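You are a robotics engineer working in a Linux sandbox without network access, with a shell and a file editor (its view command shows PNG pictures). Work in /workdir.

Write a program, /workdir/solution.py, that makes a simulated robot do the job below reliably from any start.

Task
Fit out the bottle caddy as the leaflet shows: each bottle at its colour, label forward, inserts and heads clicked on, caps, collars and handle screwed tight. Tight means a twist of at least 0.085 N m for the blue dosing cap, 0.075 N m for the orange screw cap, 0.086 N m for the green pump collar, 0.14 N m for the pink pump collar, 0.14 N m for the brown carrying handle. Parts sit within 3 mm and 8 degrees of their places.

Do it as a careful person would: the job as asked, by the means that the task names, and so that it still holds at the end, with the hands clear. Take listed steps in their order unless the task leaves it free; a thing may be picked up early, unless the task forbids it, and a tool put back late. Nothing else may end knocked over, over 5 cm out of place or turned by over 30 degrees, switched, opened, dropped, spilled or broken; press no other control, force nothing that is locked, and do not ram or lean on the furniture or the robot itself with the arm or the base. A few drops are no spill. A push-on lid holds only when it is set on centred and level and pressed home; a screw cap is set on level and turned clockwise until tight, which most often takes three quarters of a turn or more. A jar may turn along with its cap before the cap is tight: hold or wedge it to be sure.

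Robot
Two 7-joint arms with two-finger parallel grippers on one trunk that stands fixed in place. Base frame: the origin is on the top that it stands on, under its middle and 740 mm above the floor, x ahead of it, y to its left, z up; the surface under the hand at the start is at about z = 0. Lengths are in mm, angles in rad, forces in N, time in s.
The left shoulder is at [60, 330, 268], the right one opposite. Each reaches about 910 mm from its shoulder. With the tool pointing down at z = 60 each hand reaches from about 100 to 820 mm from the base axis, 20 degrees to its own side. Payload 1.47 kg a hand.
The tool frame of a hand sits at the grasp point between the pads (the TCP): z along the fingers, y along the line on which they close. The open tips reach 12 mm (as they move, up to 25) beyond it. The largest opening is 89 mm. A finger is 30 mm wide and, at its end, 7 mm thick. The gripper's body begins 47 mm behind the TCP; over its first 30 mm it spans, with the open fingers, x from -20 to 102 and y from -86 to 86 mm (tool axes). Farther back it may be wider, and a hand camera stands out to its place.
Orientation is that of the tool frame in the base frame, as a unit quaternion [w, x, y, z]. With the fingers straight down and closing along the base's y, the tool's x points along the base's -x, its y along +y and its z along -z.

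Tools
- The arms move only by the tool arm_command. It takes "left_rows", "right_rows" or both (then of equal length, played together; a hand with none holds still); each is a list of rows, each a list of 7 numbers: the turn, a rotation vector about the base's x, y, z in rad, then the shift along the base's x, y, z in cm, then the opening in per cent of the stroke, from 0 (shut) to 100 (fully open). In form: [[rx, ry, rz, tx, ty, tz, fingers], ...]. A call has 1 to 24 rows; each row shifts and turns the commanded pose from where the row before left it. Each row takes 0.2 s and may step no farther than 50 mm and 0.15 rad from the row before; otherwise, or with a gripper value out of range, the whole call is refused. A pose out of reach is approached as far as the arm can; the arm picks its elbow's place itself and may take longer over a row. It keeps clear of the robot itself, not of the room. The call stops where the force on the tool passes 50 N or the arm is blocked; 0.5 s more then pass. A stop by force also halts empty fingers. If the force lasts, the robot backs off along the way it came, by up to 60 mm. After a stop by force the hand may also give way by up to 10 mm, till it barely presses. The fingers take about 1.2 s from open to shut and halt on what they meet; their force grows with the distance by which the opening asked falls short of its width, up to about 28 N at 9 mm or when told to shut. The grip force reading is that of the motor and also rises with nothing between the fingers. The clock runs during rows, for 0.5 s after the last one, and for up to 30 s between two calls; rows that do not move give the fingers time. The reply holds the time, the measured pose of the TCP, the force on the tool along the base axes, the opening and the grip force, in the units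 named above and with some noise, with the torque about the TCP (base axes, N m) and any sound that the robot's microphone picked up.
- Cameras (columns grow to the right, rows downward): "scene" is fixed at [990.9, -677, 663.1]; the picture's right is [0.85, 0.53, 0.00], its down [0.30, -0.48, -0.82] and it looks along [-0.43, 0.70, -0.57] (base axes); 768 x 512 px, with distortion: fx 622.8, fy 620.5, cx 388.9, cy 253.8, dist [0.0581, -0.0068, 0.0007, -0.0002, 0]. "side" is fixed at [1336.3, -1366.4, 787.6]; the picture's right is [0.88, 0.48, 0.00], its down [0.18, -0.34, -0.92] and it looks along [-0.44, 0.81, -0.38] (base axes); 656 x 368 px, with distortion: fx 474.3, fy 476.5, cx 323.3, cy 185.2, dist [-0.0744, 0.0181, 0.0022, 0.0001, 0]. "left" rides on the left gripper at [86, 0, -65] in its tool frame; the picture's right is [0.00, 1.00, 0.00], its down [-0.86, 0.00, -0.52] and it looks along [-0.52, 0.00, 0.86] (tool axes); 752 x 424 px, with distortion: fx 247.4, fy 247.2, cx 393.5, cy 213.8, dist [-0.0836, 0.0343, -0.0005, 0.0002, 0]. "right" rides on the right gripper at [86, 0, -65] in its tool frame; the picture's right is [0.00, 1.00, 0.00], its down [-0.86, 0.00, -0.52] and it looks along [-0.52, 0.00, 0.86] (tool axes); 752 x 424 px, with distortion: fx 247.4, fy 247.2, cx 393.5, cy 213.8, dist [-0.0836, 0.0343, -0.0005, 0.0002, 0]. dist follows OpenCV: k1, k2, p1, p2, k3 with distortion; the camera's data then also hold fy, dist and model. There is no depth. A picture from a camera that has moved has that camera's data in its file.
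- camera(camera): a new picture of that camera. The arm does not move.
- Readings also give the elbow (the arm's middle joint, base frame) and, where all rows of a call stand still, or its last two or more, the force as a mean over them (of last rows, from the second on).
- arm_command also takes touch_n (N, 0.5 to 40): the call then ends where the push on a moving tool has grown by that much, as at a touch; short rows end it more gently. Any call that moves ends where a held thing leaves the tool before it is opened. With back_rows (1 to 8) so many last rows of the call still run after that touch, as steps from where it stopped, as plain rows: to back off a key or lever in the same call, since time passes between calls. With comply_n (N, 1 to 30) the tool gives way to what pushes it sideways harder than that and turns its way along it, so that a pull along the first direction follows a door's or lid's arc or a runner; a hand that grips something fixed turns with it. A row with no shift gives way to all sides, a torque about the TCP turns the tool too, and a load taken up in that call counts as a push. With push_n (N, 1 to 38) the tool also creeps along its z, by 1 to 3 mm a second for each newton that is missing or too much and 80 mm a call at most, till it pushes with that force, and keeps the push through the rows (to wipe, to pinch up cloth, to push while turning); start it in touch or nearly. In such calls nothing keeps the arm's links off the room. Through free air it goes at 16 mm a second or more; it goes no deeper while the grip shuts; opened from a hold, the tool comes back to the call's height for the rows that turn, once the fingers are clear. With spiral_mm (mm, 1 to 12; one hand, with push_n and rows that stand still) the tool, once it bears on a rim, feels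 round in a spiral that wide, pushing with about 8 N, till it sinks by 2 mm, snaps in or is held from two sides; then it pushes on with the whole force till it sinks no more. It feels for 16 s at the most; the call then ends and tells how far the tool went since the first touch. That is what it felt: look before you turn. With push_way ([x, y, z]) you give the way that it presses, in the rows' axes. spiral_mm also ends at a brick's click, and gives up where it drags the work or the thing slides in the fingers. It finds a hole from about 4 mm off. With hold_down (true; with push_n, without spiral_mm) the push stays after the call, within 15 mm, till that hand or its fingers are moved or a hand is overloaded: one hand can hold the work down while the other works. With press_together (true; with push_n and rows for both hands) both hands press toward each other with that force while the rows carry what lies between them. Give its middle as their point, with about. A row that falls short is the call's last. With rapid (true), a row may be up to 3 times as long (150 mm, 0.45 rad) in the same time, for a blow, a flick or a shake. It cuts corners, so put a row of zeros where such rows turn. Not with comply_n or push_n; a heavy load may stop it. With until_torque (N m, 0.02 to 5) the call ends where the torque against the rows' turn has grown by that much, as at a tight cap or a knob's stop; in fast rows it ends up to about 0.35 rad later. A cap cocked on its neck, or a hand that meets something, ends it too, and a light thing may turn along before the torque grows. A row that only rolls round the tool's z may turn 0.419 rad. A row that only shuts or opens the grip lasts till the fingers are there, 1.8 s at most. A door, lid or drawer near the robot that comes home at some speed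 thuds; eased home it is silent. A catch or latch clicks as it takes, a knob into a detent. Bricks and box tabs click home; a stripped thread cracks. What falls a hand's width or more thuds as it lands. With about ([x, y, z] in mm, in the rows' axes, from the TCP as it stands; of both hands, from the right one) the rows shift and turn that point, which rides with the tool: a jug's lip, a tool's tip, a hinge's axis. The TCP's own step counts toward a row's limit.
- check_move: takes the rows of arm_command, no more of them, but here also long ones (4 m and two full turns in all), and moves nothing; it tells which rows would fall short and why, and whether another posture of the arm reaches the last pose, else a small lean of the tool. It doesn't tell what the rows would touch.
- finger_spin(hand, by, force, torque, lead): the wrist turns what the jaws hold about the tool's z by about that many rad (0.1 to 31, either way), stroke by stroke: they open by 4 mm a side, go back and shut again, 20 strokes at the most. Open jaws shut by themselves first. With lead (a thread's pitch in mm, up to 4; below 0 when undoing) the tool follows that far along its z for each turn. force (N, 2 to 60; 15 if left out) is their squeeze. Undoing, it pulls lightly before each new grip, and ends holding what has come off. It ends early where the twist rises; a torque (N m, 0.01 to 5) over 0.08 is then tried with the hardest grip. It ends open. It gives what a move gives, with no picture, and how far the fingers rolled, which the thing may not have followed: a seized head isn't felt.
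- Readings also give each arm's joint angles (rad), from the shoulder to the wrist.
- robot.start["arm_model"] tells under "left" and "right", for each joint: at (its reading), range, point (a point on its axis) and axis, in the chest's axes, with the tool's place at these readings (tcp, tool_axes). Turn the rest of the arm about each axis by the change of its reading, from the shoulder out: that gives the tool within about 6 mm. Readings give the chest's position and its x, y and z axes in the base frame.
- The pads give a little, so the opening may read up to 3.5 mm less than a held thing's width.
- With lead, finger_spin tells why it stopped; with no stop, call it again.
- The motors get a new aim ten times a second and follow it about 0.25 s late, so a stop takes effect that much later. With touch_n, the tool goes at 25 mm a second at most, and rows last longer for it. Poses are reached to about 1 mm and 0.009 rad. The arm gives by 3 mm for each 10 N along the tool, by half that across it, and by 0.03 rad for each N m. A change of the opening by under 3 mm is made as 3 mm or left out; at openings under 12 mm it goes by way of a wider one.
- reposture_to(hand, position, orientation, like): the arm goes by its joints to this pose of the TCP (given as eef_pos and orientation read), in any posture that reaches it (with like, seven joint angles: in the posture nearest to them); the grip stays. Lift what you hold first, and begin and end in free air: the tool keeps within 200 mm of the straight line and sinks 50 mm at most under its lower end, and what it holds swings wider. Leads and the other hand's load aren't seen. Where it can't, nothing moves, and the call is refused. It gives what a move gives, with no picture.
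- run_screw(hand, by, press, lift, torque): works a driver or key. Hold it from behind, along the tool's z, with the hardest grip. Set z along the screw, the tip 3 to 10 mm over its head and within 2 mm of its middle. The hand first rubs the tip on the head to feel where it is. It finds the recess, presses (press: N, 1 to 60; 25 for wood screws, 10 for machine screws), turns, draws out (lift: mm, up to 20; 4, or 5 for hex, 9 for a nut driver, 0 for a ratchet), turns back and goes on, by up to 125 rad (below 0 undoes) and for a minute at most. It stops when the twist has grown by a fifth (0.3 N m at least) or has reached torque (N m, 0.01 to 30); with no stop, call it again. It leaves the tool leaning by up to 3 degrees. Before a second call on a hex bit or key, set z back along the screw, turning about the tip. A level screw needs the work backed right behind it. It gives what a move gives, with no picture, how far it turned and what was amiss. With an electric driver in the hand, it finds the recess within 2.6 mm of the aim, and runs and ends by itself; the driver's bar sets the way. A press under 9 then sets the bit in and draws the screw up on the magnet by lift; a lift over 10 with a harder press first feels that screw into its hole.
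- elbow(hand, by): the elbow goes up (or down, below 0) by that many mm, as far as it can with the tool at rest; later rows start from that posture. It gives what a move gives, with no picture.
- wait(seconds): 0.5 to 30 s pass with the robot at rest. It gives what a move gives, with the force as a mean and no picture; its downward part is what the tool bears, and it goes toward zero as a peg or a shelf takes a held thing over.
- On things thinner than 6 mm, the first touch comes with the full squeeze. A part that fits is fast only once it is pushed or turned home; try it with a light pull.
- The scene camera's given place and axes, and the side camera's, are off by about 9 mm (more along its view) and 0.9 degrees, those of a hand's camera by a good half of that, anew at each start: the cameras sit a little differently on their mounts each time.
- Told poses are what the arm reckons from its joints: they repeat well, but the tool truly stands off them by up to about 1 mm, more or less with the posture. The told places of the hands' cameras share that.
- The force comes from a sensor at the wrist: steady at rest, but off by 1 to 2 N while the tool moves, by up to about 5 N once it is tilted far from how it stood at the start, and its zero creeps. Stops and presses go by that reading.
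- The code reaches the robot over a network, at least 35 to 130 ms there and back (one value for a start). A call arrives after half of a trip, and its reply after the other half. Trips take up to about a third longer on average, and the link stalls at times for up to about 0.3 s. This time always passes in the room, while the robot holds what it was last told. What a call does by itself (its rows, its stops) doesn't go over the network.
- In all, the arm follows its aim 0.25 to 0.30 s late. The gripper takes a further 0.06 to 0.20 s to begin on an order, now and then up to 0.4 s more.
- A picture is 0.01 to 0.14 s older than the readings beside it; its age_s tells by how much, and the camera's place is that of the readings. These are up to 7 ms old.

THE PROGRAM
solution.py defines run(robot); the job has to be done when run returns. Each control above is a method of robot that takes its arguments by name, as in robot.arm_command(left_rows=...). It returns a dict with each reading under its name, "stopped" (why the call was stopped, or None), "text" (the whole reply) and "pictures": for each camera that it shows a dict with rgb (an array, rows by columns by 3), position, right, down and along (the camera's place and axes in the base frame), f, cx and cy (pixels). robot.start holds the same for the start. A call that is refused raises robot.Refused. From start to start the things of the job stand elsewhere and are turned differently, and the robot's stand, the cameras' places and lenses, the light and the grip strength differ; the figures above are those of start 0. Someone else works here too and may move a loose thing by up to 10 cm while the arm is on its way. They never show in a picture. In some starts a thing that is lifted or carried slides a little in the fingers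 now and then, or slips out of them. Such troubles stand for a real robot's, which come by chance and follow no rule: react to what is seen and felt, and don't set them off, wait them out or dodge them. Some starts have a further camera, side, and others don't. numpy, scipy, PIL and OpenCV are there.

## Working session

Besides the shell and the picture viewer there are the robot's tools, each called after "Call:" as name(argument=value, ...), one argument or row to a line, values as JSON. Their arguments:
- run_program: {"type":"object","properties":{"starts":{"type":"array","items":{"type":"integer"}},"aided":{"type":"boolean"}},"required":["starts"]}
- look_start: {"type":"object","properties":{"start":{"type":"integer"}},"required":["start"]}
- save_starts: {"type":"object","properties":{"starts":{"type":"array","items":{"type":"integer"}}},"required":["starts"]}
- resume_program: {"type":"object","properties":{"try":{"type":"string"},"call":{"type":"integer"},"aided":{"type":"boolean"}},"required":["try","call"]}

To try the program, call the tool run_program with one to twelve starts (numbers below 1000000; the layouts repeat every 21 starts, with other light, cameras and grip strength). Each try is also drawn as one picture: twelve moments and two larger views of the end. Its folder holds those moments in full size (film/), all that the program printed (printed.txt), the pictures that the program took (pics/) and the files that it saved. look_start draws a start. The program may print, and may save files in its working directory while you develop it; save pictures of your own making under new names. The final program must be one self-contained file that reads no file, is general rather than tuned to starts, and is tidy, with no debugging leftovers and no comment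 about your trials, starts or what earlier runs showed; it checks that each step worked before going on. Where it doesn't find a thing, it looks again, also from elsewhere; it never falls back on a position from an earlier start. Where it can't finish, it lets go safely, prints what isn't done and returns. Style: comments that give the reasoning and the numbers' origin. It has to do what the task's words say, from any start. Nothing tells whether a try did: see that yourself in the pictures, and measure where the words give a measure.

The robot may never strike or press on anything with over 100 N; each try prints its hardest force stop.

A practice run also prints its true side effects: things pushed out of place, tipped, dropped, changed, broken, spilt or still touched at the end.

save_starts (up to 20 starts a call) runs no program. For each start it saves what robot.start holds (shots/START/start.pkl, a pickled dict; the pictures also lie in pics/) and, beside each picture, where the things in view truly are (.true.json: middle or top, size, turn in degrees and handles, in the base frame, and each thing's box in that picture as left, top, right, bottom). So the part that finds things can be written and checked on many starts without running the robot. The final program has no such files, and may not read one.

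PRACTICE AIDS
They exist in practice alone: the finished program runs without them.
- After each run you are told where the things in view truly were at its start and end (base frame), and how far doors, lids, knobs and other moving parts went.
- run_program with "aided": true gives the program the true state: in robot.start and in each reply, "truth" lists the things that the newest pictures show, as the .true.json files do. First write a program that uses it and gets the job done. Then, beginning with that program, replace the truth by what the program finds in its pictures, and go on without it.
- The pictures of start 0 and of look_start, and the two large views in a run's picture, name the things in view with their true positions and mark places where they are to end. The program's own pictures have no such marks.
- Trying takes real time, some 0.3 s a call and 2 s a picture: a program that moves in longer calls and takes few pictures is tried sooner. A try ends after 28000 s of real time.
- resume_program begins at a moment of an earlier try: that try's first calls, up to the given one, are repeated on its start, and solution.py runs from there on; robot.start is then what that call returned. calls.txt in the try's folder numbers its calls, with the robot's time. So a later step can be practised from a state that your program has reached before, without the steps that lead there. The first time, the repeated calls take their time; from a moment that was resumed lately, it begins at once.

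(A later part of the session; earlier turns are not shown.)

```bash
cd /workdir/dev; cat src/30_arm.py
```

```text
# ---------------------------------------------------------------------------------------------
# Arms
# ---------------------------------------------------------------------------------------------

STROKE = 88.7            # the opening that reads at 100 per cent
ROW_MM, ROW_RAD = 45.0, 0.14    # just under what a row may step
# Lowest and highest joint angles used. Joint 1: below 0.2 the shoulder's housing swings forward
# to where the leaflet stands. Joint 4: short of a stretched arm. Joint 6: short of the straight
# wrist, where it would flip. Joint 7 ends at 3.05, and there the arm would swing its elbow instead.
SAFE_JOINTS = np.array([[0.2, -1.3, -2.9, 0.4, -2.4, 0.0, -2.9],
                        [2.8, 1.2, 2.9, 3.1, 2.4, 2.8, 2.9]])
# The table stands in a corner: the arm would meet the back wall with its elbow at x = -120, the
# left wall (y = 630) with it at y = 510, and the shelf on the right 60 mm farther out than that.
ELBOW_LOW, ELBOW_HIGH, WALL = np.array([-95, -530]), np.array([1000, 470]), 600.0
SPARE = 0.15             # what plans keep off those bounds, which leaves room for corrections
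LEAST_ROOM = 4.0         # the least clearance between the gripper and other things
CRUISE = 205.0           # a height of the TCP at which the tips pass over the standing handle
# The camera's told place and axes (right, down, along) in the tool frame.
NOMINAL_MOUNT = Pose(np.column_stack([Y, unit([-0.856, 0, -0.517]), unit([-0.517, 0, 0.856])]),
                     [86.3, 0, -65.0])


def tip_reach(opening):
    """How far the tips stand beyond the TCP: they swing on 55 mm links, from 12 to 25 mm."""
    return math.sqrt(55.0 ** 2 - (opening / 2 - 8.9) ** 2) - 30.0


class Link:
    """Passes calls to the robot and keeps the newest readings."""

    def __init__(self, robot):
        self.robot = robot
        self.readings = dict(robot.start)

    def call(self, name, **arguments):
        try:
            reply = getattr(self.robot, name)(**arguments)
        except self.robot.Refused as refusal:
            raise Trouble(f"{name} was refused: {refusal}") from refusal
        self.readings.update(reply)
        return reply


class Kinematics:
    """One arm's joints as told in arm_model, to judge reach and to place the wrist."""

    def __init__(self, start, name):
        model = start["arm_model"][name]
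        chest = Pose(np.array(start["chest axes"]).T, start["chest position"])
        self.at = np.array(model["at"])
        self.points = chest(model["point"])
        self.axes = np.array(model["axis"]) @ chest.R.T
        self.axes /= np.linalg.norm(self.axes, axis=1, keepdims=True)
        self.tool = chest @ Pose(turn(rotvec(np.array(model["tool_axes"]).T)), model["tcp"])

    def forward(self, joints):
        """The tool's pose, and each joint's point and axis."""
        turns = turn(self.axes * (joints - self.at)[:, None])
        chain, points, axes = Pose(), [], []
        for point, axis, R in zip(self.points, self.axes, turns):
            points.append(chain.R @ point + chain.p)
            axes.append(chain.R @ axis)
            chain = chain @ Pose(R, point - R @ point)
        return chain @ self.tool, np.array(points), np.array(axes)

    def margin(self, joints, elbow=None):
        """How far the arm is from its nearest bound; 100 mm of the elbow count as a radian."""
        elbow = (self.forward(joints)[1][3] if elbow is None else elbow)[:2]
        return np.r_[joints - SAFE_JOINTS[0], SAFE_JOINTS[1] - joints, (elbow - ELBOW_LOW) / 100, (ELBOW_HIGH - elbow) / 100].min()

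    def solve(self, goal, joints, spare=0.0, free=np.ones(7)):
        """The joints that reach the goal with the least travel, which is how the arm itself
        chooses. None unless they stay within their safe ranges with that much to spare."""
        joints = np.array(joints, float)
        for _ in range(20):
            tool, points, axes = self.forward(joints)
            error = np.r_[(goal.p - tool.p) / 300, rotvec(goal.R @ tool.R.T)]
            if norm(error) < 4e-3:
                return joints if self.margin(joints, points[3]) > spare else None
            jacobian = np.vstack([np.cross(axes, tool.p - points).T / 300, axes.T]) * free
            step = jacobian.T @ np.linalg.solve(jacobian @ jacobian.T + 1e-4 * np.eye(6), error)
            joints += step * min(1.0, 0.4 / max(np.abs(step).max(), 1e-9))
        return None

    def trace(self, poses, joints, spare=0.0):
        """The joints along a path, as far as it can be followed safely and without a joint whirling."""
        track, spare = [joints], min(spare, self.margin(joints) - 0.02)
        for pose in poses:
            joints = self.solve(pose, track[-1], spare)
            if joints is None or np.abs(joints - track[-1]).max() > 0.45:
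                break
            track.append(joints)
        return track[1:]


class Hand:
    """One arm with its gripper and camera."""

    def __init__(self, link, name):
        self.link, self.name = link, name
        self.side = 1 if name == "left" else -1
        self.arm = Kinematics(link.robot.start, name)
        self.shoulder = self.arm.points[0]
        self.mount = NOMINAL_MOUNT     # until it is calibrated
        self.balance = np.ones(3)      # the camera's white balance
        self.offset = Pose()           # pose by the camera's data less pose as read
        self.asked = STROKE            # opening last asked for
        self.load, self.hold = None, None    # the part in the fingers, and its pose in the tool frame
        self.load_seen = None          # its shape as the camera saw it right after gripping
        self.span = 0.0                # what the fingers must open to, to pass the part
        self.parked = False
        self.note_offset(link.robot.start["pictures"][name])
        self.aim = self.pose           # the commanded pose, which rows go on from

    # Readings

    def reading(self, what):
        return np.array(self.link.readings[f"{self.name}_{what}"], float)

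    @property
    def read_pose(self):
        w, x, y, z = self.reading("orientation")
        return Pose(Rotation.from_quat([x, y, z, w]).as_matrix(), self.reading("eef_pos"))

    @property
    def pose(self):
        read = self.read_pose
        return Pose(self.offset.R @ read.R, read.p + self.offset.p)

    @property
    def opening(self):
        return float(self.reading("opening"))

    @property
    def force(self):
        return self.reading("force")

    @property
    def joints(self):
        return self.reading("joint angles")

    @property
    def twist(self):
        """The torque with which something resists a clockwise turn, seen from above."""
        return float(self.reading("torque")[2])

    def note_offset(self, picture):
        """Readings and camera data differ by a steady half millimetre; the camera's frame is used."""
        axes = np.column_stack([picture["right"], picture["down"], picture["along"]])
        tool = Pose(turn(rotvec(axes)), picture["position"]) @ NOMINAL_MOUNT.inverse()
        read = self.read_pose
        self.offset = Pose(tool.R @ read.R.T, tool.p - read.p)
        return tool

    def look(self):
        self.rest(1)     # a picture may be 0.14 s old, and the arm comes to rest late
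        picture = self.link.call("camera", camera=self.name)["pictures"][self.name]
        return View(picture, self, self.note_offset(picture))

    # Paths

    def roll(self, pose):
        """The camera's side, measured from straight away from the shoulder: about joint 7's angle."""
        upright = swing(pose.axis, -Z) @ pose.R
        return wrap(heading(upright[:, 0]) - heading(pose.p - self.shoulder))

    def line(self, start, goal, step=ROW_MM, start_roll=None):
        """Poses from start to goal, rolling the way that stays within the wrist's range."""
        first = self.roll(start)
        if start_roll is not None:
            first = start_roll + wrap(first - start_roll)
        last = self.roll(goal)
        if abs(wrap(last - first)) < 0.3:
            last = first + wrap(last - first)
        leans = [rotvec(swing(-Z, pose.axis)) for pose in (start, goal)]
        count = max(1, math.ceil(norm(goal.p - start.p) / step),
                    math.ceil(angle_between(start.R[:, 0], goal.R[:, 0]) / ROW_RAD))
        while True:
            poses = []
            for share in np.arange(1, count + 1) / count:
                p = start.p + share * (goal.p - start.p)
                side = first + share * (last - first) + heading(p - self.shoulder)
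                poses.append(Pose(turn(leans[0] + share * (leans[1] - leans[0])) @ pointing_down(side), p))
            worst = max(norm(rotvec(b.R @ a.R.T)) for a, b in zip([start] + poses, poses))
            if worst <= ROW_RAD + 1e-6:
                return poses
            count = max(count + 1, math.ceil(count * worst / ROW_RAD))

    def path(self, goals, step=ROW_MM):
        poses, roll = [self.aim], self.side * self.joints[6]
        for goal in goals:
            poses += self.line(poses[-1], goal, step, roll)
            roll = self.roll(goal)
        return poses[1:]

    def postures(self, pose, spare=SPARE):
        """Elbow-up joint angles for a pose, for a few turns of the shoulder, the least twisted first."""
        inward = -self.side * heading(pose.p - self.shoulder)
        for first in max(inward, 0.6) + np.array([0, 0.3, -0.2, 0.6, 0.9]):
            seed = [first, 0.1, inward - first, 1.8, 0.0, 1.1, self.side * self.roll(pose)]
            joints = self.arm.solve(pose, seed, spare, free=np.arange(7) > 0)
            if joints is not None:
                yield joints

    def reaches(self, pose, terrain, rise=0.0):
        """Whether the arm can be at the pose, with the forearm (55 mm in radius) clear, and go up
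        from there by that much. Failing takes long, so it is remembered for all poses close by."""
        key = (self.name, *np.rint(pose.p / 20), *np.rint(pose.R.ravel() * 10), round(rise / 40))
        upward = [pose.shifted(Z * z) for z in np.linspace(0, rise, 2 + int(rise / 40))[1:]]
        for joints in self.postures(pose) if key not in terrain.unreachable and norm(pose.p - self.shoulder) < 910 else ():
            points = self.arm.forward(joints)[1]
            forearm = np.linspace(points[3], points[5], 8)[:, None] + 55 * np.array([X, -X, Y, -Y, -Z])
            if terrain.rise(forearm.reshape(-1, 3), 10) < 0 and len(self.arm.trace(upward, joints, SPARE)) == len(upward):
                return True
        terrain.unreachable.add(key)
        return False

    def cleared(self, pose, terrain):
        """The pose drawn off the wall, and raised until hand and load are 20 mm clear of everything."""
        pose = pose.shifted(Y * min(0.0, WALL - pose(self.cloud())[:, 1].max()))
        return pose.shifted(Z * max(0.0, terrain.rise(pose(self.cloud()), 20)))

    def vantage(self, pose, terrain):
        """The pose, raised clear of the things and, if need be, drawn toward the middle of the
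        arm's range (450 mm from the shoulder); or None."""
        radial = flat(pose.p - self.shoulder)
        for shift in range(0, 200, 30):
            drawn = self.cleared(pose.shifted(unit(radial) * math.copysign(shift, 450 - norm(radial))), terrain)
            if self.reaches(drawn, terrain, 100):
                return drawn
        return None

    def effort(self, pose):
        """Ranks poses: it is easiest with the wrist (250 mm up the tool) 430 mm from the shoulder,
        rolled to the middle of its range, and not straightened by fingers that point outward."""
        reach = flat(pose(-250 * Z) - self.shoulder)
        return ((norm(reach) - 430) / 110) ** 2 + (self.roll(pose) / 1.8) ** 2 + 10 * max(0.0, unit(reach) @ pose.axis) ** 2

    def cloud(self):
        """Points all over the gripper and its load, in the tool frame."""
        points = gripper_points(round(max(self.asked, self.opening)))
        return points if self.load is None else np.vstack([points, self.hold(self.load.shape.points)])

    def route(self, goal, terrain):
        """Poses from above the tool to above the goal: one arch, 20 mm clear of all that is known.
        A load is kept that low so that it cannot fall far; an empty hand passes over everything."""
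        poses = [self.aim, *self.path([goal], 30)]
        radial = [flat(pose.p - self.shoulder) for pose in poses]      # it swings round the shoulder
        poses = [self.cleared(pose.shifted(unit(way) * radius - way), terrain) for pose, way, radius in
                 zip(poses, radial, np.linspace(norm(radial[0]), norm(radial[-1]), len(poses)))]
        heights = np.array([pose.p[2] for pose in poses])
        if self.load is None and norm(flat(goal.p - self.aim.p)) > 150:
            heights[2:-2] = np.maximum(heights[2:-2], CRUISE)
        heights[1:-1] = ndimage.maximum_filter1d(heights, 3)[1:-1]     # the arm cuts corners by a row
        heights = np.minimum(np.maximum.accumulate(heights), np.maximum.accumulate(heights[::-1])[::-1])
        return [pose.at_height(height) for pose, height in zip(poses, heights)]

    # Motion

    def play(self, poses, **options):
        """Runs through the poses, one a row. Tells whether a touch or twist that was asked for in
        the options has ended the run; anything else that ends it is trouble."""
        self.parked = False
        for first in range(0, len(poses), 24):
            # The robot rounds each row's shift to 0.1 mm, so the remainders are carried over.
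            batch = [Pose(pose.R, self.aim.p + np.round(pose.p - self.aim.p, 1)) for pose in poses[first:first + 24]]
            rows = [[*rotvec(b.R @ a.R.T), *((b.p - a.p) / 10), min(100.0, self.asked / STROKE * 100)]
                    for a, b in zip([self.aim] + batch, batch)]
            reply = self.link.call("arm_command", **options,
                                   **{f"{self.name}_rows": [[float(v) for v in row] for row in rows]})
            problem = reply["stopped"] or ("out of reach" if "out of reach" in reply["text"] else None)
            self.aim = self.pose if problem else batch[-1]
            if self.load is not None and self.opening < 3:
                raise Trouble(f"the {self.load.name} has slipped out of the fingers")
            if problem and not (options and "asked" in problem):
                raise Trouble(f"the {self.name} arm stopped: {problem}")
            if problem:
                return True
        return False

    def move(self, *goals, step=ROW_MM):
        """A move through free air."""
        self.play(self.path(goals, step))
        # The tool sticks within half a millimetre of its aim, either way, so averaging the
        # readings finds the aim again after a stop has left it uncertain.
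        pose, goal = self.pose, self.aim
        short = norm(pose.p - goal.p) > 4 or norm(rotvec(pose.R @ goal.R.T)) > 0.04
        share = 1.0 if short else 0.25
        self.aim = goal.turned(share * rotvec(pose.R @ goal.R.T)).shifted(share * (pose.p - goal.p))
        if short:
            raise Trouble(f"the {self.name} arm fell short of its aim")

    def feel(self, goal, force, step):
        """Goes toward the goal until the push has grown by that force, and tells whether it has.
        The arm stops a row late, and each millimetre more presses with 2 N."""
        return self.play(self.path([goal], step), touch_n=force)

    def approach(self, goal):
        """A move among things, which ends if anything is met."""
        if self.feel(goal, 6, 15):
            raise Trouble(f"the {self.name} hand has met something on its way")

    def rest(self, rows=3):
        self.play([self.aim] * rows)

    def grip(self, opening):
        self.asked = float(np.clip(opening, 0.0, STROKE))
        self.play([self.aim])

    def reposture(self, pose, joints):
        """Goes to the pose by the joints, in the posture nearest to these."""
        told = Pose(self.offset.R.T @ pose.R, pose.p - self.offset.p)
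        x, y, z, w = Rotation.from_matrix(told.R).as_quat().tolist()
        reply = self.link.call("reposture_to", hand=self.name, position=told.p.tolist(),
                               orientation=[w, x, y, z], like=joints.tolist())
        self.aim = self.pose
        if reply["stopped"]:
            raise Trouble(f"the {self.name} arm stopped: {reply['stopped']}")

    def can_follow(self, *goals, twisted=True):
        """Whether rows can take the arm safely through the goals, if need be into a twisted posture."""
        poses = self.path(goals)
        track = self.arm.trace(poses, self.joints)
        return len(track) == len(poses) and (twisted or abs(track[-1][2]) < 1.5)

    def travel(self, goal, terrain, *onward):
        """Up, over and down to the goal, or to as near above it as is clear."""
        route = self.route(goal, terrain)
        if route[0].p[2] > self.aim.p[2] + 1:
            self.move(route[0], step=20)
        for attempt in range(5):
            if self.can_follow(*route[1:], *onward, twisted=attempt > 0):
                return self.move(*route[1:])
            self.swing_to(route, onward, terrain, attempt)
            route = self.route(goal, terrain)
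        raise Trouble(f"the {self.name} arm has no safe posture for a move")

    def swing_to(self, route, onward, terrain, skip):
        """Left to itself the elbow drifts, and on this route a joint would leave its safe range. So
        the arm goes by its joints, from as far along as need be and high enough to be clear, into a
        posture from which the rest works. It does not land exactly: skip passes over those tried."""
        for lift in (20, 60, 100, 150):
            raised = [pose.shifted(lift * Z) for pose in route]
            way_in = self.path(raised)
            way_out = [pose for a, b in itertools.pairwise([*onward[::-1], route[-1], raised[-1]]) for pose in self.line(a, b)]
            ahead = self.arm.trace(way_in, self.joints, -0.05)
            tracks = [self.arm.trace(way_out, joints) for joints in self.postures([route[-1], *onward][-1], 0.03)]
            tracks = sorted((track for track in tracks if len(track) == len(way_out)),
                            key=lambda track: -min(0.2, *map(self.arm.margin, track)))
            for k in range(math.ceil(lift / ROW_MM) - 1, len(ahead), 3) if tracks else ():
                joints = tracks[skip % len(tracks)][-1]
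                between = np.linspace(ahead[k], joints, 25)
                if all(self.arm.margin(state) > -0.05 and norm(self.cleared(tool, terrain).p - tool.p) < 5
                       for state in between for tool in self.arm.forward(state)[:1]):
                    self.move(*way_in[:k + 1])
                    return self.reposture(raised[-1], joints)

    def line_up(self, goal, point):
        """Comes down to the goal until a point of the tool is within 0.3 mm of its place there,
        sideways. The joints stick, so a correction only takes as part of a longer move."""
        for _ in range(4):
            self.play(self.path([goal.shifted(3 * Z)], 10) + [goal.shifted(z * Z) for z in (3, 2, 1, 0)])
            error = flat(self.pose(point) - goal(point))
            if norm(error) < 0.3:
                break
            self.aim = self.aim.shifted(0.7 * error)

    def rolling(self, about, step, lead, terrain):
        """Up to a call's rows that turn the tool about an upright line and follow a thread's lead,
        as far as the wrist and the things around allow."""
        poses, joints = [], self.joints
        for angle in step * np.arange(1, 25):
            pose = self.aim.turned(Z * angle, about).shifted(Z * lead * angle / (2 * PI))
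            joints = self.arm.solve(pose, joints)
            if (joints is None or self.side * joints[6] * np.sign(step) > SAFE_JOINTS[1, 6] - SPARE
                    or terrain.clearance(pose(self.cloud())) < LEAST_ROOM):
                break
            poses.append(pose)
        return poses
```

```bash
cd /workdir/dev; cat src/45_plan.py src/22_search.py
```

```text
# ---------------------------------------------------------------------------------------------
# Choosing grips
# ---------------------------------------------------------------------------------------------

BACK_OFF = Pose(p=-25 * Z)     # the tool comes to a grip, and leaves it, along its own axis
FLOOR_GAP = 1.5                # what the fingers leave over the board: the arm is true to about 1 mm
Plan = collections.namedtuple("Plan", "hand grip opening end")


class Grip:
    """A way to hold a part. tips is the pose of the tool's axes at the finger tips, in the part's
    frame. Merit is counted in millimetres of clearance that it is worth."""

    def __init__(self, part, tips, merit, lean=None):
        points = tips.inverse()(part.shape.points)
        gripped = points[(np.abs(points[:, 0]) < 15) & (points[:, 2] < 0) & (points[:, 2] > -40), 1]
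        self.width, middle = np.ptp(gripped), (gripped.max() + gripped.min()) / 2
        # In a grip from the side, the open fingers have to pass the whole part.
        self.span = self.width if lean is None else 2 * np.abs(points[:, 1] - middle).max()
        self.tool = tips @ Pose(p=[0, middle, -tip_reach(self.width)])
        self.merit, self.lean = merit, lean

    def floor_gap(self, part, terrain):
        tool = part.pose @ self.tool
        return min(terrain.floor_gap(tool(gripper_points(round(width)))) for width in (self.width, self.span + 14))


def top_grips(part, terrain):
    """Grips along the part's axis: across a bottle's faces, else at any turn. A head is held
    beside its nozzle, or at need squarely across it, but not askew on it."""
    grips = []
    for spin, higher in itertools.product(range(0, 360, 90 if part.kind == "bottle" else 15), (0, 2.5, 5)):
        grip = Grip(part, Pose(pointing_down(math.radians(spin)), Z * (part.sizes.tips + higher)), -2 * higher)
        on_nozzle = part.kind == "head" and grip.width > 2 * part.shape.high[1] + 0.5
        grip.merit -= 5 * on_nozzle
        if (part.sizes.tips + higher < part.shape.height - 3 and not (on_nozzle and spin % 180 != 90)
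                and grip.floor_gap(part, terrain) > FLOOR_GAP):
            grips.append(grip)
    return grips


def side_grips(part, terrain, low, high):
    """Grips that close level across the part, between two heights on it, with the tool pitched.
    If it is pitched toward the top of a lying part, pitching the other way stands the part up."""
    if 0.14 < part.pose.tilt < 2.7:
        sides, pitches = [heading(part.pose.axis)], [-30, -15, 0, 15, 27, 35, 42, 49, 55]
    else:
        sides = heading(part.pose.R[:, 0]) + np.arange(0, 2 * PI, PI / 2 if part.kind == "bottle" else PI / 4)
        pitches = [20, 35] if part.pose.tilt < 1 else [35, 49]
    waist = part.pose(Z * np.arange(low, high + 0.5)[:, None])
    heights = np.linspace(low, high, 2 * min(5, 1 + (high - low) // 5) + 1)[1::2]
    grips = []
    for lean, pitch, camera_side in itertools.product(map(toward, sides), np.radians(pitches), (1, -1)):
        R = tool_axes(-math.cos(pitch) * Z - math.sin(pitch) * lean, camera_side * lean)
        for height, across, depth in itertools.product(heights, (-10, -5, 0, 5, 10), (4, 7, 10, 15)):
            tips = Pose(R, part.pose(Z * height) + R @ [across, 0, depth])
            if terrain.floor_gap(tips([[15, 0, 0], [-15, 0, 0]])) < FLOOR_GAP:
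                continue
            # A grip is the firmer the longer the line of contact and the deeper it lies in the pads.
            x, _, z = tips.inverse()(waist).T
            inside = np.minimum(15 - np.abs(x), -z)
            merit = 2.5 * math.sqrt(min(smoothstep(inside, 1.5, 5).sum(), 16)) + 0.6 * min(inside.max(), 10)
            grip = Grip(part, part.pose.inverse() @ tips, merit, lean)
            gap = grip.floor_gap(part, terrain)
            grip.merit += min(gap, 4) - 5 * (part.kind == "head" and grip.width > 2 * part.shape.high[1] + 1.5)
            gripper = gripper_shape(round(min(STROKE, grip.span + 14)))
            if gap > FLOOR_GAP and gripper.distance(grip.tool.inverse()(part.shape.points[::3])).min() > 5:
                grips.append(grip)
    return grips


def set_downs(part, grip, tilt):
    """Ways to let the part go on the board, tilted so far toward x: (merit, tool pose over the origin).
    The fingers or the camera may meet the board first. A squat part can then be let go a little
    above it and still leaning, by 16 degrees less than it could lean without falling over."""
    squat = part.shape.height < 35
    spare = math.atan2(np.abs(part.shape.pieces[0].corners[:, 1]).max(), part.shape.middle[2]) - math.radians(16)
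    lean = unit(flat(part.pose.axis)) if grip.lean is None else grip.lean
    for extra in np.arange(0, spare, math.radians(6)) if squat and grip.lean is not None else [0.0]:
        R = turn(-Z * heading(lean)) @ part.pose.R
        pose = Pose(swing(R[:, 2], turn(Y * (tilt + extra)) @ Z) @ R)
        lowest = pose(part.shape.corners)[:, 2].min()
        gap = max(0.0, lowest + FLOOR_GAP - (pose @ grip.tool)(gripper_points(round(grip.width)))[:, 2].min())
        tool = (pose @ grip.tool).shifted(Z * (BOARD_TOP + gap - lowest) - flat(pose(part.shape.middle)))
        lean_of_tool = angle_between(tool.axis, -Z)
        if gap <= 6 * squat and lean_of_tool < math.radians(58):
            yield -1.2 * gap - 10 * extra - 4 * lean_of_tool ** 2, tool


def free_places(terrain, radius):
    """The free spots of the board, each turned in twelve ways."""
    return [Pose(turn(Z * side), flat(spot)) for spot in terrain.free_spots(radius) for side in np.arange(12) * PI / 6]


def on_places(tool, places):
    return [place @ tool for place in places]


def suits_pitched_grip(hands, terrain, place):
    """Whether a part that lies at the place, with its top toward x, could be taken at 45 degrees."""
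    tools = [place @ Pose(tool_axes(-Z - X, side * X), [30, 0, 35]) for side in (1, -1)]
    return any(room(terrain, tool, 50) > 10 and hand.reaches(tool, terrain, 130) for tool in tools for hand in hands)


def on_seat(part, seat, hold):
    """The tool's poses with the part home: one if its front matters, else at every turn."""
    return [seat.spun(spin) @ hold.inverse() for spin in np.arange(1 if part.has_front else 24) * PI / 12]


def room(terrain, tool, opening):
    """The gripper's clearance at a pose and on its way there."""
    cloud = gripper_points(round(min(STROKE, opening)))
    return min(terrain.clearance(pose(cloud)) for pose in (tool, tool @ BACK_OFF))


def best_end(hand, terrain, tools, opening, rise):
    """The roomiest and easiest of the tool's poses that the hand reaches from that much higher, or None."""
    rooms = [room(terrain, tool, opening) for tool in tools]
    for k in np.argsort([hand.effort(tool) - min(gap, 14) for tool, gap in zip(tools, rooms)]):
        if rooms[k] >= LEAST_ROOM and hand.reaches(tools[k], terrain, rise):
            return tools[k]
    return None


def best_plan(hands, part, terrain, ways, end_terrain):
    """The best hand and grip to take the part with, or None. A way is its merit, a grip, and a
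    function that lists the tool's poses at which that grip could end."""
    ranked = []
    for merit, grip, ends in sorted(ways, key=lambda way: -way[0])[:400]:
        tool = part.pose @ grip.tool
        # Less play between the open fingers and the part is worth it only to gain room outside.
        options = [(min(gap, 14) - cost, grip.span + play) for play, cost in ((14, 0), (8, 4))
                   for gap in [room(terrain, tool, grip.span + play)] if gap >= LEAST_ROOM]
        if options and terrain.clearance(tool(gripper_points(round(grip.width)))) >= LEAST_ROOM / 2:
            worth, opening = max(options)
            ranked += [(merit + worth - hand.effort(tool), hand, grip, opening, ends) for hand in hands]
    tries = 0
    for _, hand, grip, opening, ends in sorted(ranked, key=lambda option: -option[0]):
        tool = part.pose @ grip.tool
        if tries < 60 and hand.reaches(tool, terrain, 130):
            tries += 1
            end = best_end(hand, end_terrain, ends(), grip.span + 10, part.lift)
            if end is not None:
                return Plan(hand, grip, opening, end)
    return None


def plan_fitting(hands, world, part):
    """A plan that takes the part straight to its seat, or None."""
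    end_terrain = world.terrain(part, *world.stack(part))
    terrain = end_terrain if world.has_entered(part) else world.terrain(part)
    if part.pose.tilt < 0.7:
        grips = top_grips(part, terrain)
    elif part.kind == "pump":
        # A pump cannot be stood up, so it goes into the neck in a pitched grip. The pads must end
        # so little below its flange that its body has entered before they meet the neck.
        grips = [grip for grip in side_grips(part, terrain, *part.sizes.waist) if angle_between(grip.tool.axis, -Z) < 1.0
                 and grip.tool(gripper_shape(round(grip.width)).corners)[:, 2].min() > 71]
    else:
        return None
    ways = [(grip.merit, grip, functools.partial(on_seat, part, world.seat(part), grip.tool.inverse())) for grip in grips]
    return best_plan(hands, part, terrain, ways, end_terrain)


def plan_setting_down(hands, world, part, tilt):
    """A plan that leaves the part at that tilt on a free spot of the board, or None. A long part
    that stays lying may be taken almost anywhere along it."""
    terrain, height = world.terrain(part), round(part.shape.height)
    waist = (height // 2 if part.kind == "pump" else 10, height - 10) if tilt and height > 50 else part.sizes.waist
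    if part.pose.tilt <= 0.14:
        waist = round(part.sizes.tips), min(height, round(part.sizes.tips) + 20)
    places = free_places(terrain, part.shape.radius if tilt else part.shape.high[0])
    places = [place for place in places if not tilt or suits_pitched_grip(hands, terrain, place)]

    def best(grips):
        return best_plan(hands, part, terrain, [(grip.merit + merit, grip, functools.partial(on_places, tool, places))
                                                for grip in grips for merit, tool in set_downs(part, grip, tilt)], terrain)

    return (best(top_grips(part, terrain)) if part.pose.tilt < 0.7 else None) or best(side_grips(part, terrain, *waist))
class Evidence:
    """For each cell of a box, how far the views agree that a colour family shows in its direction.

    Inside a thing all views agree, around it only some, so its shape stands out."""

    CELL = 4.0

    def __init__(self, views, low, high):
        self.low = np.array(low, float)
        self.size = np.ceil((np.array(high) - self.low) / self.CELL).astype(int)
        self.fits = np.zeros((PRINT + 1, *self.size), np.float32)
        total = np.full(self.size, 0.15, np.float32)     # what few or far views show counts less
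        layer = np.indices((*self.size[:2], 1)).reshape(3, -1).T * self.CELL + self.low
        for view in views:
            fits, free = view.families(), view.unhidden()
            for k in range(self.size[2]):
                points = layer + k * self.CELL * Z
                pixels, seen = view.project(points)
                columns, rows = np.where(seen[:, None], pixels + 0.5, 0).astype(int).T
                weight = seen * free[rows, columns] / (0.5 + ((points - view.pose.p) ** 2).sum(axis=1) / 300 ** 2)
                self.fits[..., k] += (fits[rows, columns].T * weight).reshape(-1, *self.size[:2])
                total[..., k] += weight.reshape(self.size[:2])
        self.fits /= total
        self.fits **= 2

    def cells(self, points):
        return np.clip(np.rint((points - self.low) / self.CELL).astype(int), 0, self.size - 1)

    def explain(self, thing):
        """Wipes out what a thing that has been found accounts for."""
        cells = self.cells(thing.pose(thing.shape.lattice(3, margin=5)))
        self.fits[:GREY, cells[:, 0], cells[:, 1], cells[:, 2]] = 0

    def rectangle(self, shape, colour, foot, yaws):
        """The pose of a box that stands at a known height: where the level of its top has the
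        colour just inside its border and not just outside."""
        plan = self.fits[colour, :, :, self.cells(Z * (foot + shape.pieces[0].corners[:, 2].max() - 2))[2]]
        span = math.ceil(shape.radius / self.CELL) + 3
        grid = (np.indices((2 * span + 1, 2 * span + 1, 1)).reshape(3, -1).T - [span, span, 0]) * self.CELL
        found = []
        for yaw in yaws:
            outside = (np.abs(grid @ turn(Z * yaw)) - shape.high)[:, :2].max(axis=1)
            kernel = (-outside * np.exp(-(outside / 7) ** 2)).reshape(2 * span + 1, -1).astype(np.float32)
            scores = cv2.filter2D(plan, -1, kernel, borderType=cv2.BORDER_REPLICATE)
            cell = np.unravel_index(scores.argmax(), scores.shape)
            found.append((scores.max(), yaw, *(np.array(cell) * self.CELL + self.low[:2])))
        _, yaw, x, y = max(found)
        return Pose(turn(Z * yaw), [x, y, foot])

    def leaflets(self, limit):
        """Likely poses of the leaflet, with its foot behind that x: lines along its border, none outside."""
        def border(gap):
            return np.array([(gap, y, 2) for y in np.linspace(-210, 210, 25)] + [
                (-up / math.sqrt(3), side * (210 + gap), up + 2) for side in (-1, 1) for up in np.linspace(0, 120, 13)])

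        origins = np.array(list(itertools.product(np.arange(220, limit, 4), np.arange(-200, 200, 4), [0])))
        found = []
        for yaw in np.arange(-0.3, 0.3, 0.015):
            on, outside = (self.fits[PRINT][tuple(self.cells(origins[:, None] + border(gap) @ turn(Z * yaw).T).T)]
                           for gap in (0, 12))
            scores = (np.sqrt(on) - np.sqrt(outside)).mean(axis=0)
            found.append((scores.max(), yaw, scores.argmax()))
        return [Pose(turn(Z * yaw), origins[best]) for _, yaw, best in sorted(found)[-4:]]

    def candidates(self, shape, attitudes, board, raised, count):
        """The best distinct poses of a shape that rests on the board or the table, or is raised
        above them by so much at the most."""
        inside, around = shape.lattice(2), shape.lattice(3, margin=9)
        around = around[shape.distance(around) > 4]
        inside, around = (points[np.random.default_rng(0).permutation(len(points))[:200]] for points in (inside, around))
        colours = np.array([piece.colour for piece in shape.solids])[
            np.argmin([piece.distance(inside) for piece in shape.solids], axis=0)]
        main = np.bincount(colours).argmax()
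        anchor = inside[np.argmin(shape.distance(inside) + 1e3 * (colours != main))]
        seeds = np.argwhere(self.fits[main] > 0.12) * self.CELL + self.low
        lowest_floor, highest_floor = (BOARD_TOP * board.covers(seeds, way * shape.radius) for way in (-1, 1))
        found = []
        for R in attitudes:
            lowest = (shape.corners @ R.T)[:, 2].min()
            origins = seeds - R @ anchor
            origins = origins[(origins[:, 2] + lowest > lowest_floor - 2.5) & (origins[:, 2] + lowest < highest_floor + raised + 2.5)]
            if len(origins):
                above = around[(around @ R.T)[:, 2] > lowest + 2]
                a, b = (np.moveaxis(self.cells(origins[:, None] + points @ R.T), -1, 0) for points in (inside, above))
                scores = self.fits[colours, a[0], a[1], a[2]].mean(axis=1) - self.fits[main, b[0], b[1], b[2]].mean(axis=1)
                for _ in range(3):
                    best = origins[scores.argmax()]
                    found.append((scores.max(), Pose(R, best)))
                    scores[np.linalg.norm(origins - best, axis=1) < 25] = -1
        chosen, ends = [], [shape.middle * 0, shape.middle * 2]
        for score, pose in sorted(found, key=lambda pair: -pair[0]):
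            if len(chosen) < count and all(np.abs(pose(ends) - other(ends)).max() > 4 + 0.2 * shape.height for _, other in chosen):
                chosen.append((score, pose))
        return chosen
```

```bash
cd /workdir/dev; cat src/10_shapes.py src/20_vision.py
```

```text
# ---------------------------------------------------------------------------------------------
# Shapes
# ---------------------------------------------------------------------------------------------

# Colour families. WARM is orange, wood and brown alike; HOLE is only darker than its rim.
BLUE, GREEN, PINK, WARM, WHITE, GREY, HOLE = range(7)
PRINT = HOLE    # in searching, where openings play no part, the last place is for printed lines


class Piece:
    """A convex solid of one colour, with points along its edges."""

    def __init__(self, corners, colour):
        hull = ConvexHull(np.array(corners, float))
        self.colour, self.corners = colour, hull.points[hull.vertices]
        self.solid = hull.volume > 0.1 * hull.area
        self.planes = np.unique(hull.equations.round(6), axis=0)
        rows = []
        for face, neighbours in enumerate(hull.neighbors):
            for k, other in enumerate(neighbours):
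                normals = hull.equations[[face, other], :3]
                if other > face and norm(normals[0] - normals[1]) > 1e-5:
                    a, b = hull.points[np.delete(hull.simplices[face], k)]
                    count = math.ceil(norm(b - a) / 6)
                    rows += [[*(a + (b - a) * (i + 0.5) / count), *unit(b - a), *normals.ravel(),
                              norm(b - a) / count, colour, 0] for i in range(count)]
        self.edges = np.array(rows)    # point, direction, both faces' normals, length, colour, known offset

    def distance(self, points):
        return (points @ self.planes[:, :3].T + self.planes[:, 3]).max(axis=1)


class Shape:
    """A union of pieces. A part's origin is the middle of its foot; z runs up, x to its front."""

    def __init__(self, *pieces):
        self.pieces, self.solids = pieces, [piece for piece in pieces if piece.solid]
        self.corners = np.vstack([piece.corners for piece in pieces])
        self.edges = np.vstack([piece.edges for piece in pieces])
        self.points = np.vstack([self.corners, self.edges[:, :3]])
        self.low, self.high = self.corners.min(axis=0), self.corners.max(axis=0)
        self.height = self.high[2]
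        self.middle = np.array([0, 0, (self.low[2] + self.high[2]) / 2])
        self.radius = np.linalg.norm(self.corners - self.middle, axis=1).max()

    def distance(self, points):
        """About how far the points lie outside; negative inside."""
        return np.min([piece.distance(points) for piece in self.solids], axis=0)

    def lattice(self, step, margin=0.0):
        """Points of a lattice in the shape, or within the margin of it."""
        counts = np.ceil((self.high - self.low + 2 * margin) / step).astype(int)
        points = (np.indices(counts).reshape(3, -1).T - (counts - 1) / 2) * step + (self.low + self.high) / 2
        return points[self.distance(points) < margin]

    def cast(self, eye, rays):
        """How far along each ray the shape is met (inf if never), and its colour there."""
        depth, colour = np.full(len(rays), np.inf), np.full(len(rays), -1)
        near = np.flatnonzero(np.linalg.norm(np.cross(rays, self.middle - eye), axis=1) < self.radius)
        for piece in self.pieces if len(near) else ():
            slope = rays[near] @ piece.planes[:, :3].T
            reach = -(piece.planes[:, :3] @ eye + piece.planes[:, 3]) / np.where(slope == 0, 1e-12, slope)
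            enter = np.where(slope < 0, reach, -np.inf).max(axis=1)
            hit = (enter < np.where(slope >= 0, reach, np.inf).min(axis=1)) & (enter > 0) & (enter < depth[near])
            depth[near[hit]], colour[near[hit]] = enter[hit], piece.colour
        return depth, colour


def ring(diameter, z, side=0.0):
    """A circle; or, given a side, a square of that side with corners rounded to the diameter."""
    angles = (np.arange(24) + 0.5) * PI / 12
    points = np.column_stack([np.cos(angles), np.sin(angles)])
    points = points * diameter / 2 * 1.005 + np.sign(points) * max(0.0, side - diameter) / 2
    return np.column_stack([points, np.full(24, z)])


def lathe(colour, *profile):
    """A piece from its (diameter, height) or (corner diameter, height, side) sections."""
    return Piece(np.vstack([ring(*section) for section in profile]), colour)


def block(colour, xs, ys, zs):
    return Piece(list(itertools.product(xs, ys, zs)), colour)


def patch(colour, outline, facing):
    """A label, tag or opening: a very flat pyramid, so that only its border is an edge."""
    outline = np.array(outline, float) + 0.05 * facing
    return Piece(np.vstack([outline, outline.mean(axis=0) + 0.1 * facing]), colour)


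def rectangle(colour, xs, ys, zs, facing):
    return patch(colour, list(itertools.product(xs, ys, zs)), facing)


def nozzle(diameter, z, start, end):
    return Piece(np.vstack([ring(diameter, x) @ turn(Y * PI / 2).T + z * Z for x in (start, end)]), WHITE)


# The parts' sizes were measured in the hand cameras' pictures and between the fingers.
def bottle_shape(colour, bore):
    return Shape(lathe(colour, (20, 0, 44), (20, 78.5, 44), (20, 84, bore + 3)),
                 lathe(colour, (bore + 4, 84), (bore + 4, 98), (bore + 3, 100)),
                 patch(HOLE, ring(bore, 100), Z),
                 rectangle(WHITE, [22.1], (-15.5, 15.5), (36.5, 70.5), X))


def insert_shape(colour, bore, height, base, tip, hole):
    return Shape(lathe(colour, (bore - 0.8, 0), (bore - 0.8, 8)),
                 lathe(colour, (bore + 4.5, 8), (bore + 4.5, 10)),
                 lathe(colour, (base, 10), (tip, height)),
                 patch(HOLE, ring(hole, height), Z))


def drum(colour, diameter, height):
    return lathe(colour, (diameter, 0), (diameter - 0.6, height - 0.6))    # the top edge is broken


def collar_shape(colour, diameter):
    return Shape(drum(colour, diameter, 18), patch(HOLE, ring(14, 17.4), Z))


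def pump_shape(colour, bore):
    return Shape(lathe(WHITE, (4.5, 0), (4.5, 58)),
                 lathe(WHITE, (7, 58), (bore - 1, 66), (bore - 1, 88)),
                 lathe(colour, (bore + 5, 88), (bore + 5, 90)),
                 lathe(WHITE, (13, 90), (13, 100)),
                 lathe(WHITE, (6, 100), (6, 110)))


def head_shape(colour, diameter, spout):
    return Shape(drum(colour, diameter, 18), nozzle(6, 12, diameter / 2 - 1, diameter / 2 + spout))


HANDLE = Shape(lathe(WARM, (22, 0), (22, 10), (16, 14)), lathe(WARM, (16, 14), (16, 118)),
               lathe(WARM, (16, 118), (34, 130), (34, 146), (24, 152)))

# The caddy's pockets: colour and place along it. Its origin lies on the board, x toward the tags.
POCKETS = {BLUE: -120.0, GREEN: -50.0, WARM: 50.0, PINK: 120.0}
CADDY_TOP, POCKET_FLOOR, STUD_TOP = 36.0, 8.0, 50.0
CADDY = Shape(block(WARM, (-35, 35), (-155, 155), (0, CADDY_TOP)),
              lathe(WHITE, (6, CADDY_TOP), (6, STUD_TOP)),
              *[piece for colour, y in POCKETS.items() for piece in (
                  rectangle(HOLE, (-23, 23), (y - 23, y + 23), [CADDY_TOP], Z),
                  rectangle(colour, (25, 33), (y - 20, y + 20), [CADDY_TOP], Z),
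                  rectangle(colour, [35], (y - 20, y + 20), (12, 30), X))])
# The pumps' stand: a plate with a narrow and a wide tube, and where a pump in each has its foot.
STAND_SEATS = {GREEN: (0, -42.5, 8), PINK: (0, 42.5, 8)}
STAND = Shape(block(GREY, (-28, 28), (-70, 70), (0, 4)),
              *[Piece(np.vstack([ring(width, 4), ring(width, 94)]) + flat(STAND_SEATS[colour]), GREY)
                for colour, width in ((GREEN, 21), (PINK, 34))])
# The leaflet is an A3 sheet that leans back at 60 degrees; its origin is the middle of its foot.
LEAFLET = Shape(Piece([(x - 148.5 * up, y, 257 * up + 1) for x in (-2, 0) for y in (-210, 210) for up in (0, 1)], WHITE))
BOARD_TOP = 8.0
BOARD = Shape(block(GREY, (-159.3, 159.3), (-389, 389), (0, BOARD_TOP)))
PEG = Shape(block(GREY, (80, 90), (90, 100), (0, 24)))     # room for the handle's peg, in the board's frame


@functools.cache
def gripper_shape(opening):
    """The gripper in its tool frame at an opening (in whole mm), as the cameras show it."""
    half, tip = opening / 2, tip_reach(opening)
    elbow_y, elbow_z = np.interp(opening, [0, 44, 89], [49, 67, 86]), np.interp(opening, [0, 44, 89], [-40, -50, -66])
    pieces = [block(GREY, (-20, 30), (-52, 52), (-62, -47)), block(GREY, (-38, 38), (-52, 52), (-150, -62)),
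              block(GREY, (-58, -35), (-16, 16), (-118, -78))]
    for side in (-1, 1):
        link = [(half + 5, tip - 40), (half + 15, tip - 39), (elbow_y, elbow_z), (elbow_y, elbow_z - 12), (30, -70), (20, -47)]
        pieces += [block(GREY, (-15, 15), (side * half, side * (half + 7)), (tip - 10, tip)),
                   block(GREY, (-15, 15), (side * half, side * (half + 10)), (tip - 41, tip - 9)),
                   Piece([(x, side * y, z) for x in (-19, 19) for y, z in link], GREY)]
    return Shape(*pieces)


@functools.cache
def gripper_points(opening):
    """Points all over the gripper, its camera and the wrist, to judge clearances by."""
    shape = Shape(*gripper_shape(opening).pieces, block(GREY, (66, 114), (-16, 16), (-104, -56)),
                  block(GREY, (30, 70), (-16, 16), (-135, -85)), lathe(GREY, (84, -260), (84, -150)))
    inside = shape.lattice(9)
    return np.vstack([shape.corners, shape.edges[::2, :3], inside[shape.distance(inside) > -9]])


class Thing:
    """A shape at a pose."""

    def __init__(self, name, shape, pose=None):
        self.name, self.shape, self.pose = name, shape, pose

    @property
    def middle(self):
        return self.pose(self.shape.middle)

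    def distance(self, points):
        return self.shape.distance(self.pose.inverse()(points))

    def covers(self, points, margin=0.0):
        """Whether the points lie above or below this flat-lying box, or within a margin of it."""
        return (np.abs(self.pose.inverse()(points)) - self.shape.high)[..., :2].max(axis=-1) < margin
# ---------------------------------------------------------------------------------------------
# Seeing
# ---------------------------------------------------------------------------------------------

# Hue (degrees, with half width) and the saturation at which each colour family sets in.
HUES = {BLUE: (215, 25, 0.12), GREEN: (128, 26, 0.14), PINK: (333, 32, 0.08), WARM: (28, 20, 0.2)}
FOUND = 0.3    # agreement from which a fit counts; right fits give 0.4 to 0.8, empty places under 0.2


def families(colours):
    """For white-balanced colours, how well (0 to 1) each fits each family, along a new last axis."""
    hsv = cv2.cvtColor(np.ascontiguousarray(colours, np.float32).reshape(-1, 1, 3), cv2.COLOR_RGB2HSV)
    hue, saturation, value = np.moveaxis(hsv.reshape(colours.shape), -1, 0)
    fits = [smoothstep(-np.abs((hue - middle + 180) % 360 - 180), -width - 4, -width + 4)
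            * smoothstep(saturation, least, least + 0.1) for middle, width, least in HUES.values()]
    plain = smoothstep(-saturation, -0.35, -0.2)
    return np.stack(fits + [plain * smoothstep(value, 0.25, 0.4), plain, np.ones_like(hue)], axis=-1)


class View:
    """A hand camera's picture, with the tool's pose when it was taken."""

    def __init__(self, picture, hand, tool):
        self.hand, self.tool, self.rgb = hand, tool, picture["rgb"]
        self.focal = np.array([picture["f"], picture["fy"]])
        self.centre = np.array([picture["cx"], picture["cy"]])
        self.lens = picture["dist"]
        self.gripper = Thing("gripper", gripper_shape(round(hand.opening)), tool)
        self.load = hand.load and Thing("load", hand.load.shape, tool @ hand.hold)

    @property
    def pose(self):
        return self.tool @ self.hand.mount

    def project(self, points):
        """Pixels of the points, and whether each lies within the picture."""
        x, y, z = np.moveaxis(self.pose.inverse()(points), -1, 0)
        ahead = z > 0.45 * np.hypot(x, y)      # farther out the lens model folds back
        x, y = x / np.where(ahead, z, 1e3), y / np.where(ahead, z, 1e3)
        k1, k2, p1, p2, k3 = self.lens
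        r2 = x * x + y * y
        radial = 1 + r2 * (k1 + r2 * (k2 + r2 * k3))
        pixels = np.stack([x * radial + 2 * p1 * x * y + p2 * (r2 + 2 * x * x),
                           y * radial + 2 * p2 * x * y + p1 * (r2 + 2 * y * y)], axis=-1) * self.focal + self.centre
        size = np.array(self.rgb.shape[1::-1])
        return pixels, ahead & (pixels > 2).all(axis=-1) & (pixels < size - 3).all(axis=-1)

    def colours(self, pixels):
        channels = [ndimage.map_coordinates(self.rgb[..., k], [pixels[..., 1], pixels[..., 0]], np.float32, 1, "nearest")
                    for k in range(3)]
        return self.balanced(np.stack(channels, axis=-1))

    def balanced(self, rgb):
        """White-balanced colours; all channels end at one ceiling, so that glare stays white."""
        return np.minimum(rgb * (self.hand.balance / 255).astype(np.float32), np.float32(self.hand.balance.min()))

    def families(self):
        """Each pixel's fit to the families, for searching: white means lighter than its surroundings
        here, and grey the board's dark grey."""
        fits = families(self.balanced(self.rgb))
        value = self.rgb.min(axis=2)
        fits[..., WHITE] *= smoothstep(value / (cv2.medianBlur(value, 61) + 1.0), 1.08, 1.3)
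        fits[..., GREY] *= 1 - value / np.percentile(value, 80)
        fits[..., PRINT] = smoothstep(cv2.morphologyEx(cv2.blur(value, (3, 3)), cv2.MORPH_GRADIENT, np.ones((5, 5))), 8, 20)
        return fits

    def unhidden(self):
        """Which pixels the gripper leaves free."""
        mask = np.ones(self.rgb.shape[:2], np.uint8)
        for piece in self.gripper.shape.pieces:
            pixels, seen = self.project(self.tool(piece.edges[:, :3]))
            if seen.any():
                cv2.fillConvexPoly(mask, cv2.convexHull(pixels[seen].astype(np.int32)), 0)
        return cv2.erode(mask, np.ones((9, 9), np.uint8))

    def cast(self, points, things):
        """Depth and colour of what is met first on the way to each point: thing, gripper or load."""
        eye = self.pose.p
        rays = (points - eye) / np.linalg.norm(points - eye, axis=1, keepdims=True)
        depth, colour = np.full(len(points), np.inf), np.full(len(points), -1)
        for thing in {self.gripper, self.load, *things} - {None}:
            reach, shade = thing.shape.cast(thing.pose.inverse()(eye), rays @ thing.pose.R)
            depth, colour = np.minimum(depth, reach), np.where(reach < depth, shade, colour)
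        return depth, colour

    def profiles(self, points, along, across, reach):
        """Colours across edges, every half pixel; with the offsets in pixels and the pixels per mm."""
        pixels = self.project(points)[0]
        normal = (self.project(points + 0.1 * along)[0] - pixels) @ [[0, 1], [-1, 0]]
        normal /= np.linalg.norm(normal, axis=1, keepdims=True) + 1e-12
        scale = ((self.project(points + 0.1 * across)[0] - pixels) * normal).sum(axis=1) * 10
        normal, scale = normal * np.sign(scale)[:, None], np.abs(scale)
        steps = 2 * int(np.clip(reach * np.median(scale), 2, 25)) + 4
        offsets = np.arange(-steps, steps + 1) / 2
        return self.colours(pixels[:, None] + offsets[:, None] * normal[:, None]), offsets[4:-4], scale


def best_edges(colours, gate, offsets, spread):
    """For each profile the offset of the best edge, near ones preferred, and its clarity (0 to 1).
    The lens blurs light, not the stored values, so edges are placed with the gamma undone."""
    step, rise = (np.linalg.norm(values[:, 6:-2] - values[:, 2:-6], axis=2) for values in (colours, colours ** 2.2))
    step /= 0.5 + np.linalg.norm(colours[:, 4:-4], axis=2)
    peaks = np.zeros(rise.shape)
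    peaks[:, 1:-1] = gate[:, 1:-1] * (rise[:, 1:-1] >= rise[:, :-2]) * (rise[:, 1:-1] > rise[:, 2:])
    merit = peaks * np.sqrt(step) * np.exp(-0.5 * (offsets / spread[:, None]) ** 2)
    rows, best = np.arange(len(rise)), np.clip(merit.argmax(axis=1), 1, len(offsets) - 2)
    before, peak, after = (rise[rows, best + k] for k in (-1, 0, 1))
    fine = np.clip(0.25 * (after - before) / np.maximum(2 * peak - before - after, 1e-6), -0.25, 0.25)
    return offsets[best] + fine, peaks[rows, best] * smoothstep(step[rows, best], 0.03, 0.12)


class Edges:
    """A thing's edges as one view should show them, and how far off (mm) the picture has them."""

    def __init__(self, view, thing, others, reach):
        pose, table = thing.pose, thing.shape.edges
        sight = table[:, :3] - pose.inverse()(view.pose.p)
        faces = table[:, 6:9], table[:, 9:12]
        front = [(normal * sight).sum(axis=1) < 0 for normal in faces]
        outline = front[0] != front[1]
        keep = outline | (front[0] & ((faces[0] * faces[1]).sum(axis=1) < 0.5))    # or a sharp crease
        keep[keep] = view.project(pose(table[keep, :3]))[1]
        table, sight, outline = table[keep], sight[keep], outline[keep]
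        across = np.cross(table[:, 3:6], sight)
        seen_length = table[:, 12] * np.linalg.norm(across, axis=1) / np.linalg.norm(sight, axis=1)
        across /= np.linalg.norm(across, axis=1, keepdims=True) + 1e-12
        across *= np.where((across * (table[:, 6:9] + table[:, 9:12])).sum(axis=1) < 0, -1, 1)[:, None]
        points, across, colour = pose(table[:, :3]), across @ pose.R.T, table[:, 13].astype(int)
        # An edge counts where nothing hides it and its inner side shows its own colour.
        depth, shade = (values.reshape(3, -1) for values in view.cast(
            np.vstack([points + gap * across for gap in (0.2, -0.3, 1.2)]), [thing, *others]))
        distance = np.linalg.norm(sight, axis=1)
        keep = (depth[0] > distance - 1.2) & (shade[1] == colour) & (depth[2] > distance - 8)
        self.points, self.across, self.local = points[keep], across[keep], table[keep]
        self.points += self.across * self.local[:, 14:]
        self.offset = self.clarity = self.weight = self.error = np.zeros(0)
        if not keep.any():
            return
        colour, outline, beyond = colour[keep], outline[keep], shade[2, keep]
        colours, offsets, scale = view.profiles(self.points, self.local[:, 3:6] @ pose.R.T, self.across, reach)
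        own = np.take_along_axis(families(colours), colour[:, None, None], axis=2)[..., 0]
        # Inside an edge the colour must be the piece's own. Outside it should be another, unless the
        # thing goes on there; an opening must be darker than its rim.
        distinct = outline & (beyond != colour) & (colour != HOLE)
        gate = own[:, :-8] * np.where((distinct & (colour < WHITE))[:, None], 1 - 0.85 * own[:, 8:], 1.0)
        gate *= np.where((colour == HOLE)[:, None], (colours[:, 6:-2] - colours[:, 2:-6]).sum(axis=2) > 0, 1.0)
        found, self.clarity = best_edges(colours, gate, offsets, np.maximum(0.7 * reach * scale, 1.2))
        self.offset = found / scale
        self.error = np.hypot(0.35 / scale, 0.15)     # a third of a pixel, and the model's own error
        self.weight = seen_length[keep] * np.where(distinct | (colour == HOLE), 1.0, 0.25)

    def weights(self, reach):
        """Least-squares weights. Neighbours share their errors, so 25 mm of edge count as one
        measurement and a whole view as 12 at most; offsets beyond the reach are outliers."""
        share = self.weight * self.clarity / max(25.0, self.weight.sum() / 12)
        return share / self.error ** 2 / (1 + (self.offset / np.maximum(0.6 * reach, 1.5 * self.error)) ** 2) ** 2


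def slopes(points, across, about):
    """How a shift and a turn about a point move edge points across their edges."""
    return np.hstack([across, np.cross(points - about, across)])


def fit(thing, views, others, leeway, reaches=(8, 6, 4, 3, 2, 1.5, 1), axes=np.eye(3), pivot=None):
    """Moves the thing so that its edges meet those in the views. leeway is how far it may be off:
    three shifts and three turns along the given axes, about a pivot in it (else its middle).
    Returns its agreement with the views."""
    frame = np.kron(np.eye(2), axes)
    prior = frame @ np.diag(1 / np.square(leeway)) @ frame.T
    start, pivot = thing.pose, thing.shape.middle if pivot is None else pivot
    for reach in reaches:
        moved = np.r_[thing.pose(pivot) - start(pivot), rotvec(thing.pose.R @ start.R.T)]
        matrix, pull = prior.copy(), -prior @ moved
        for view in views:
            edges = Edges(view, thing, others, reach)
            J = slopes(edges.points, edges.across, thing.pose(pivot))
            weighted = J.T * edges.weights(reach)
            matrix, pull = matrix + weighted @ J, pull + weighted @ edges.offset
        change = np.linalg.solve(matrix, pull)
        thing.pose = thing.pose.turned(change[3:], thing.pose(pivot)).shifted(change[:3])
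    return agreement(thing, views, others)


def agreement(thing, views, others):
    """The share of the thing's visible edges that the pictures show within about a millimetre.
    For a thing that is hardly in view it stays at FOUND: that is neither proof nor disproof."""
    found, expected = 16 * FOUND, 16.0
    for view in views:
        edges = Edges(view, thing, others, 1.5)
        weight = edges.weight / edges.error
        found += (weight * edges.clarity * np.exp(-0.5 * edges.offset ** 2 / (0.5 + edges.error ** 2))).sum()
        expected += weight.sum()
    return found / expected
```

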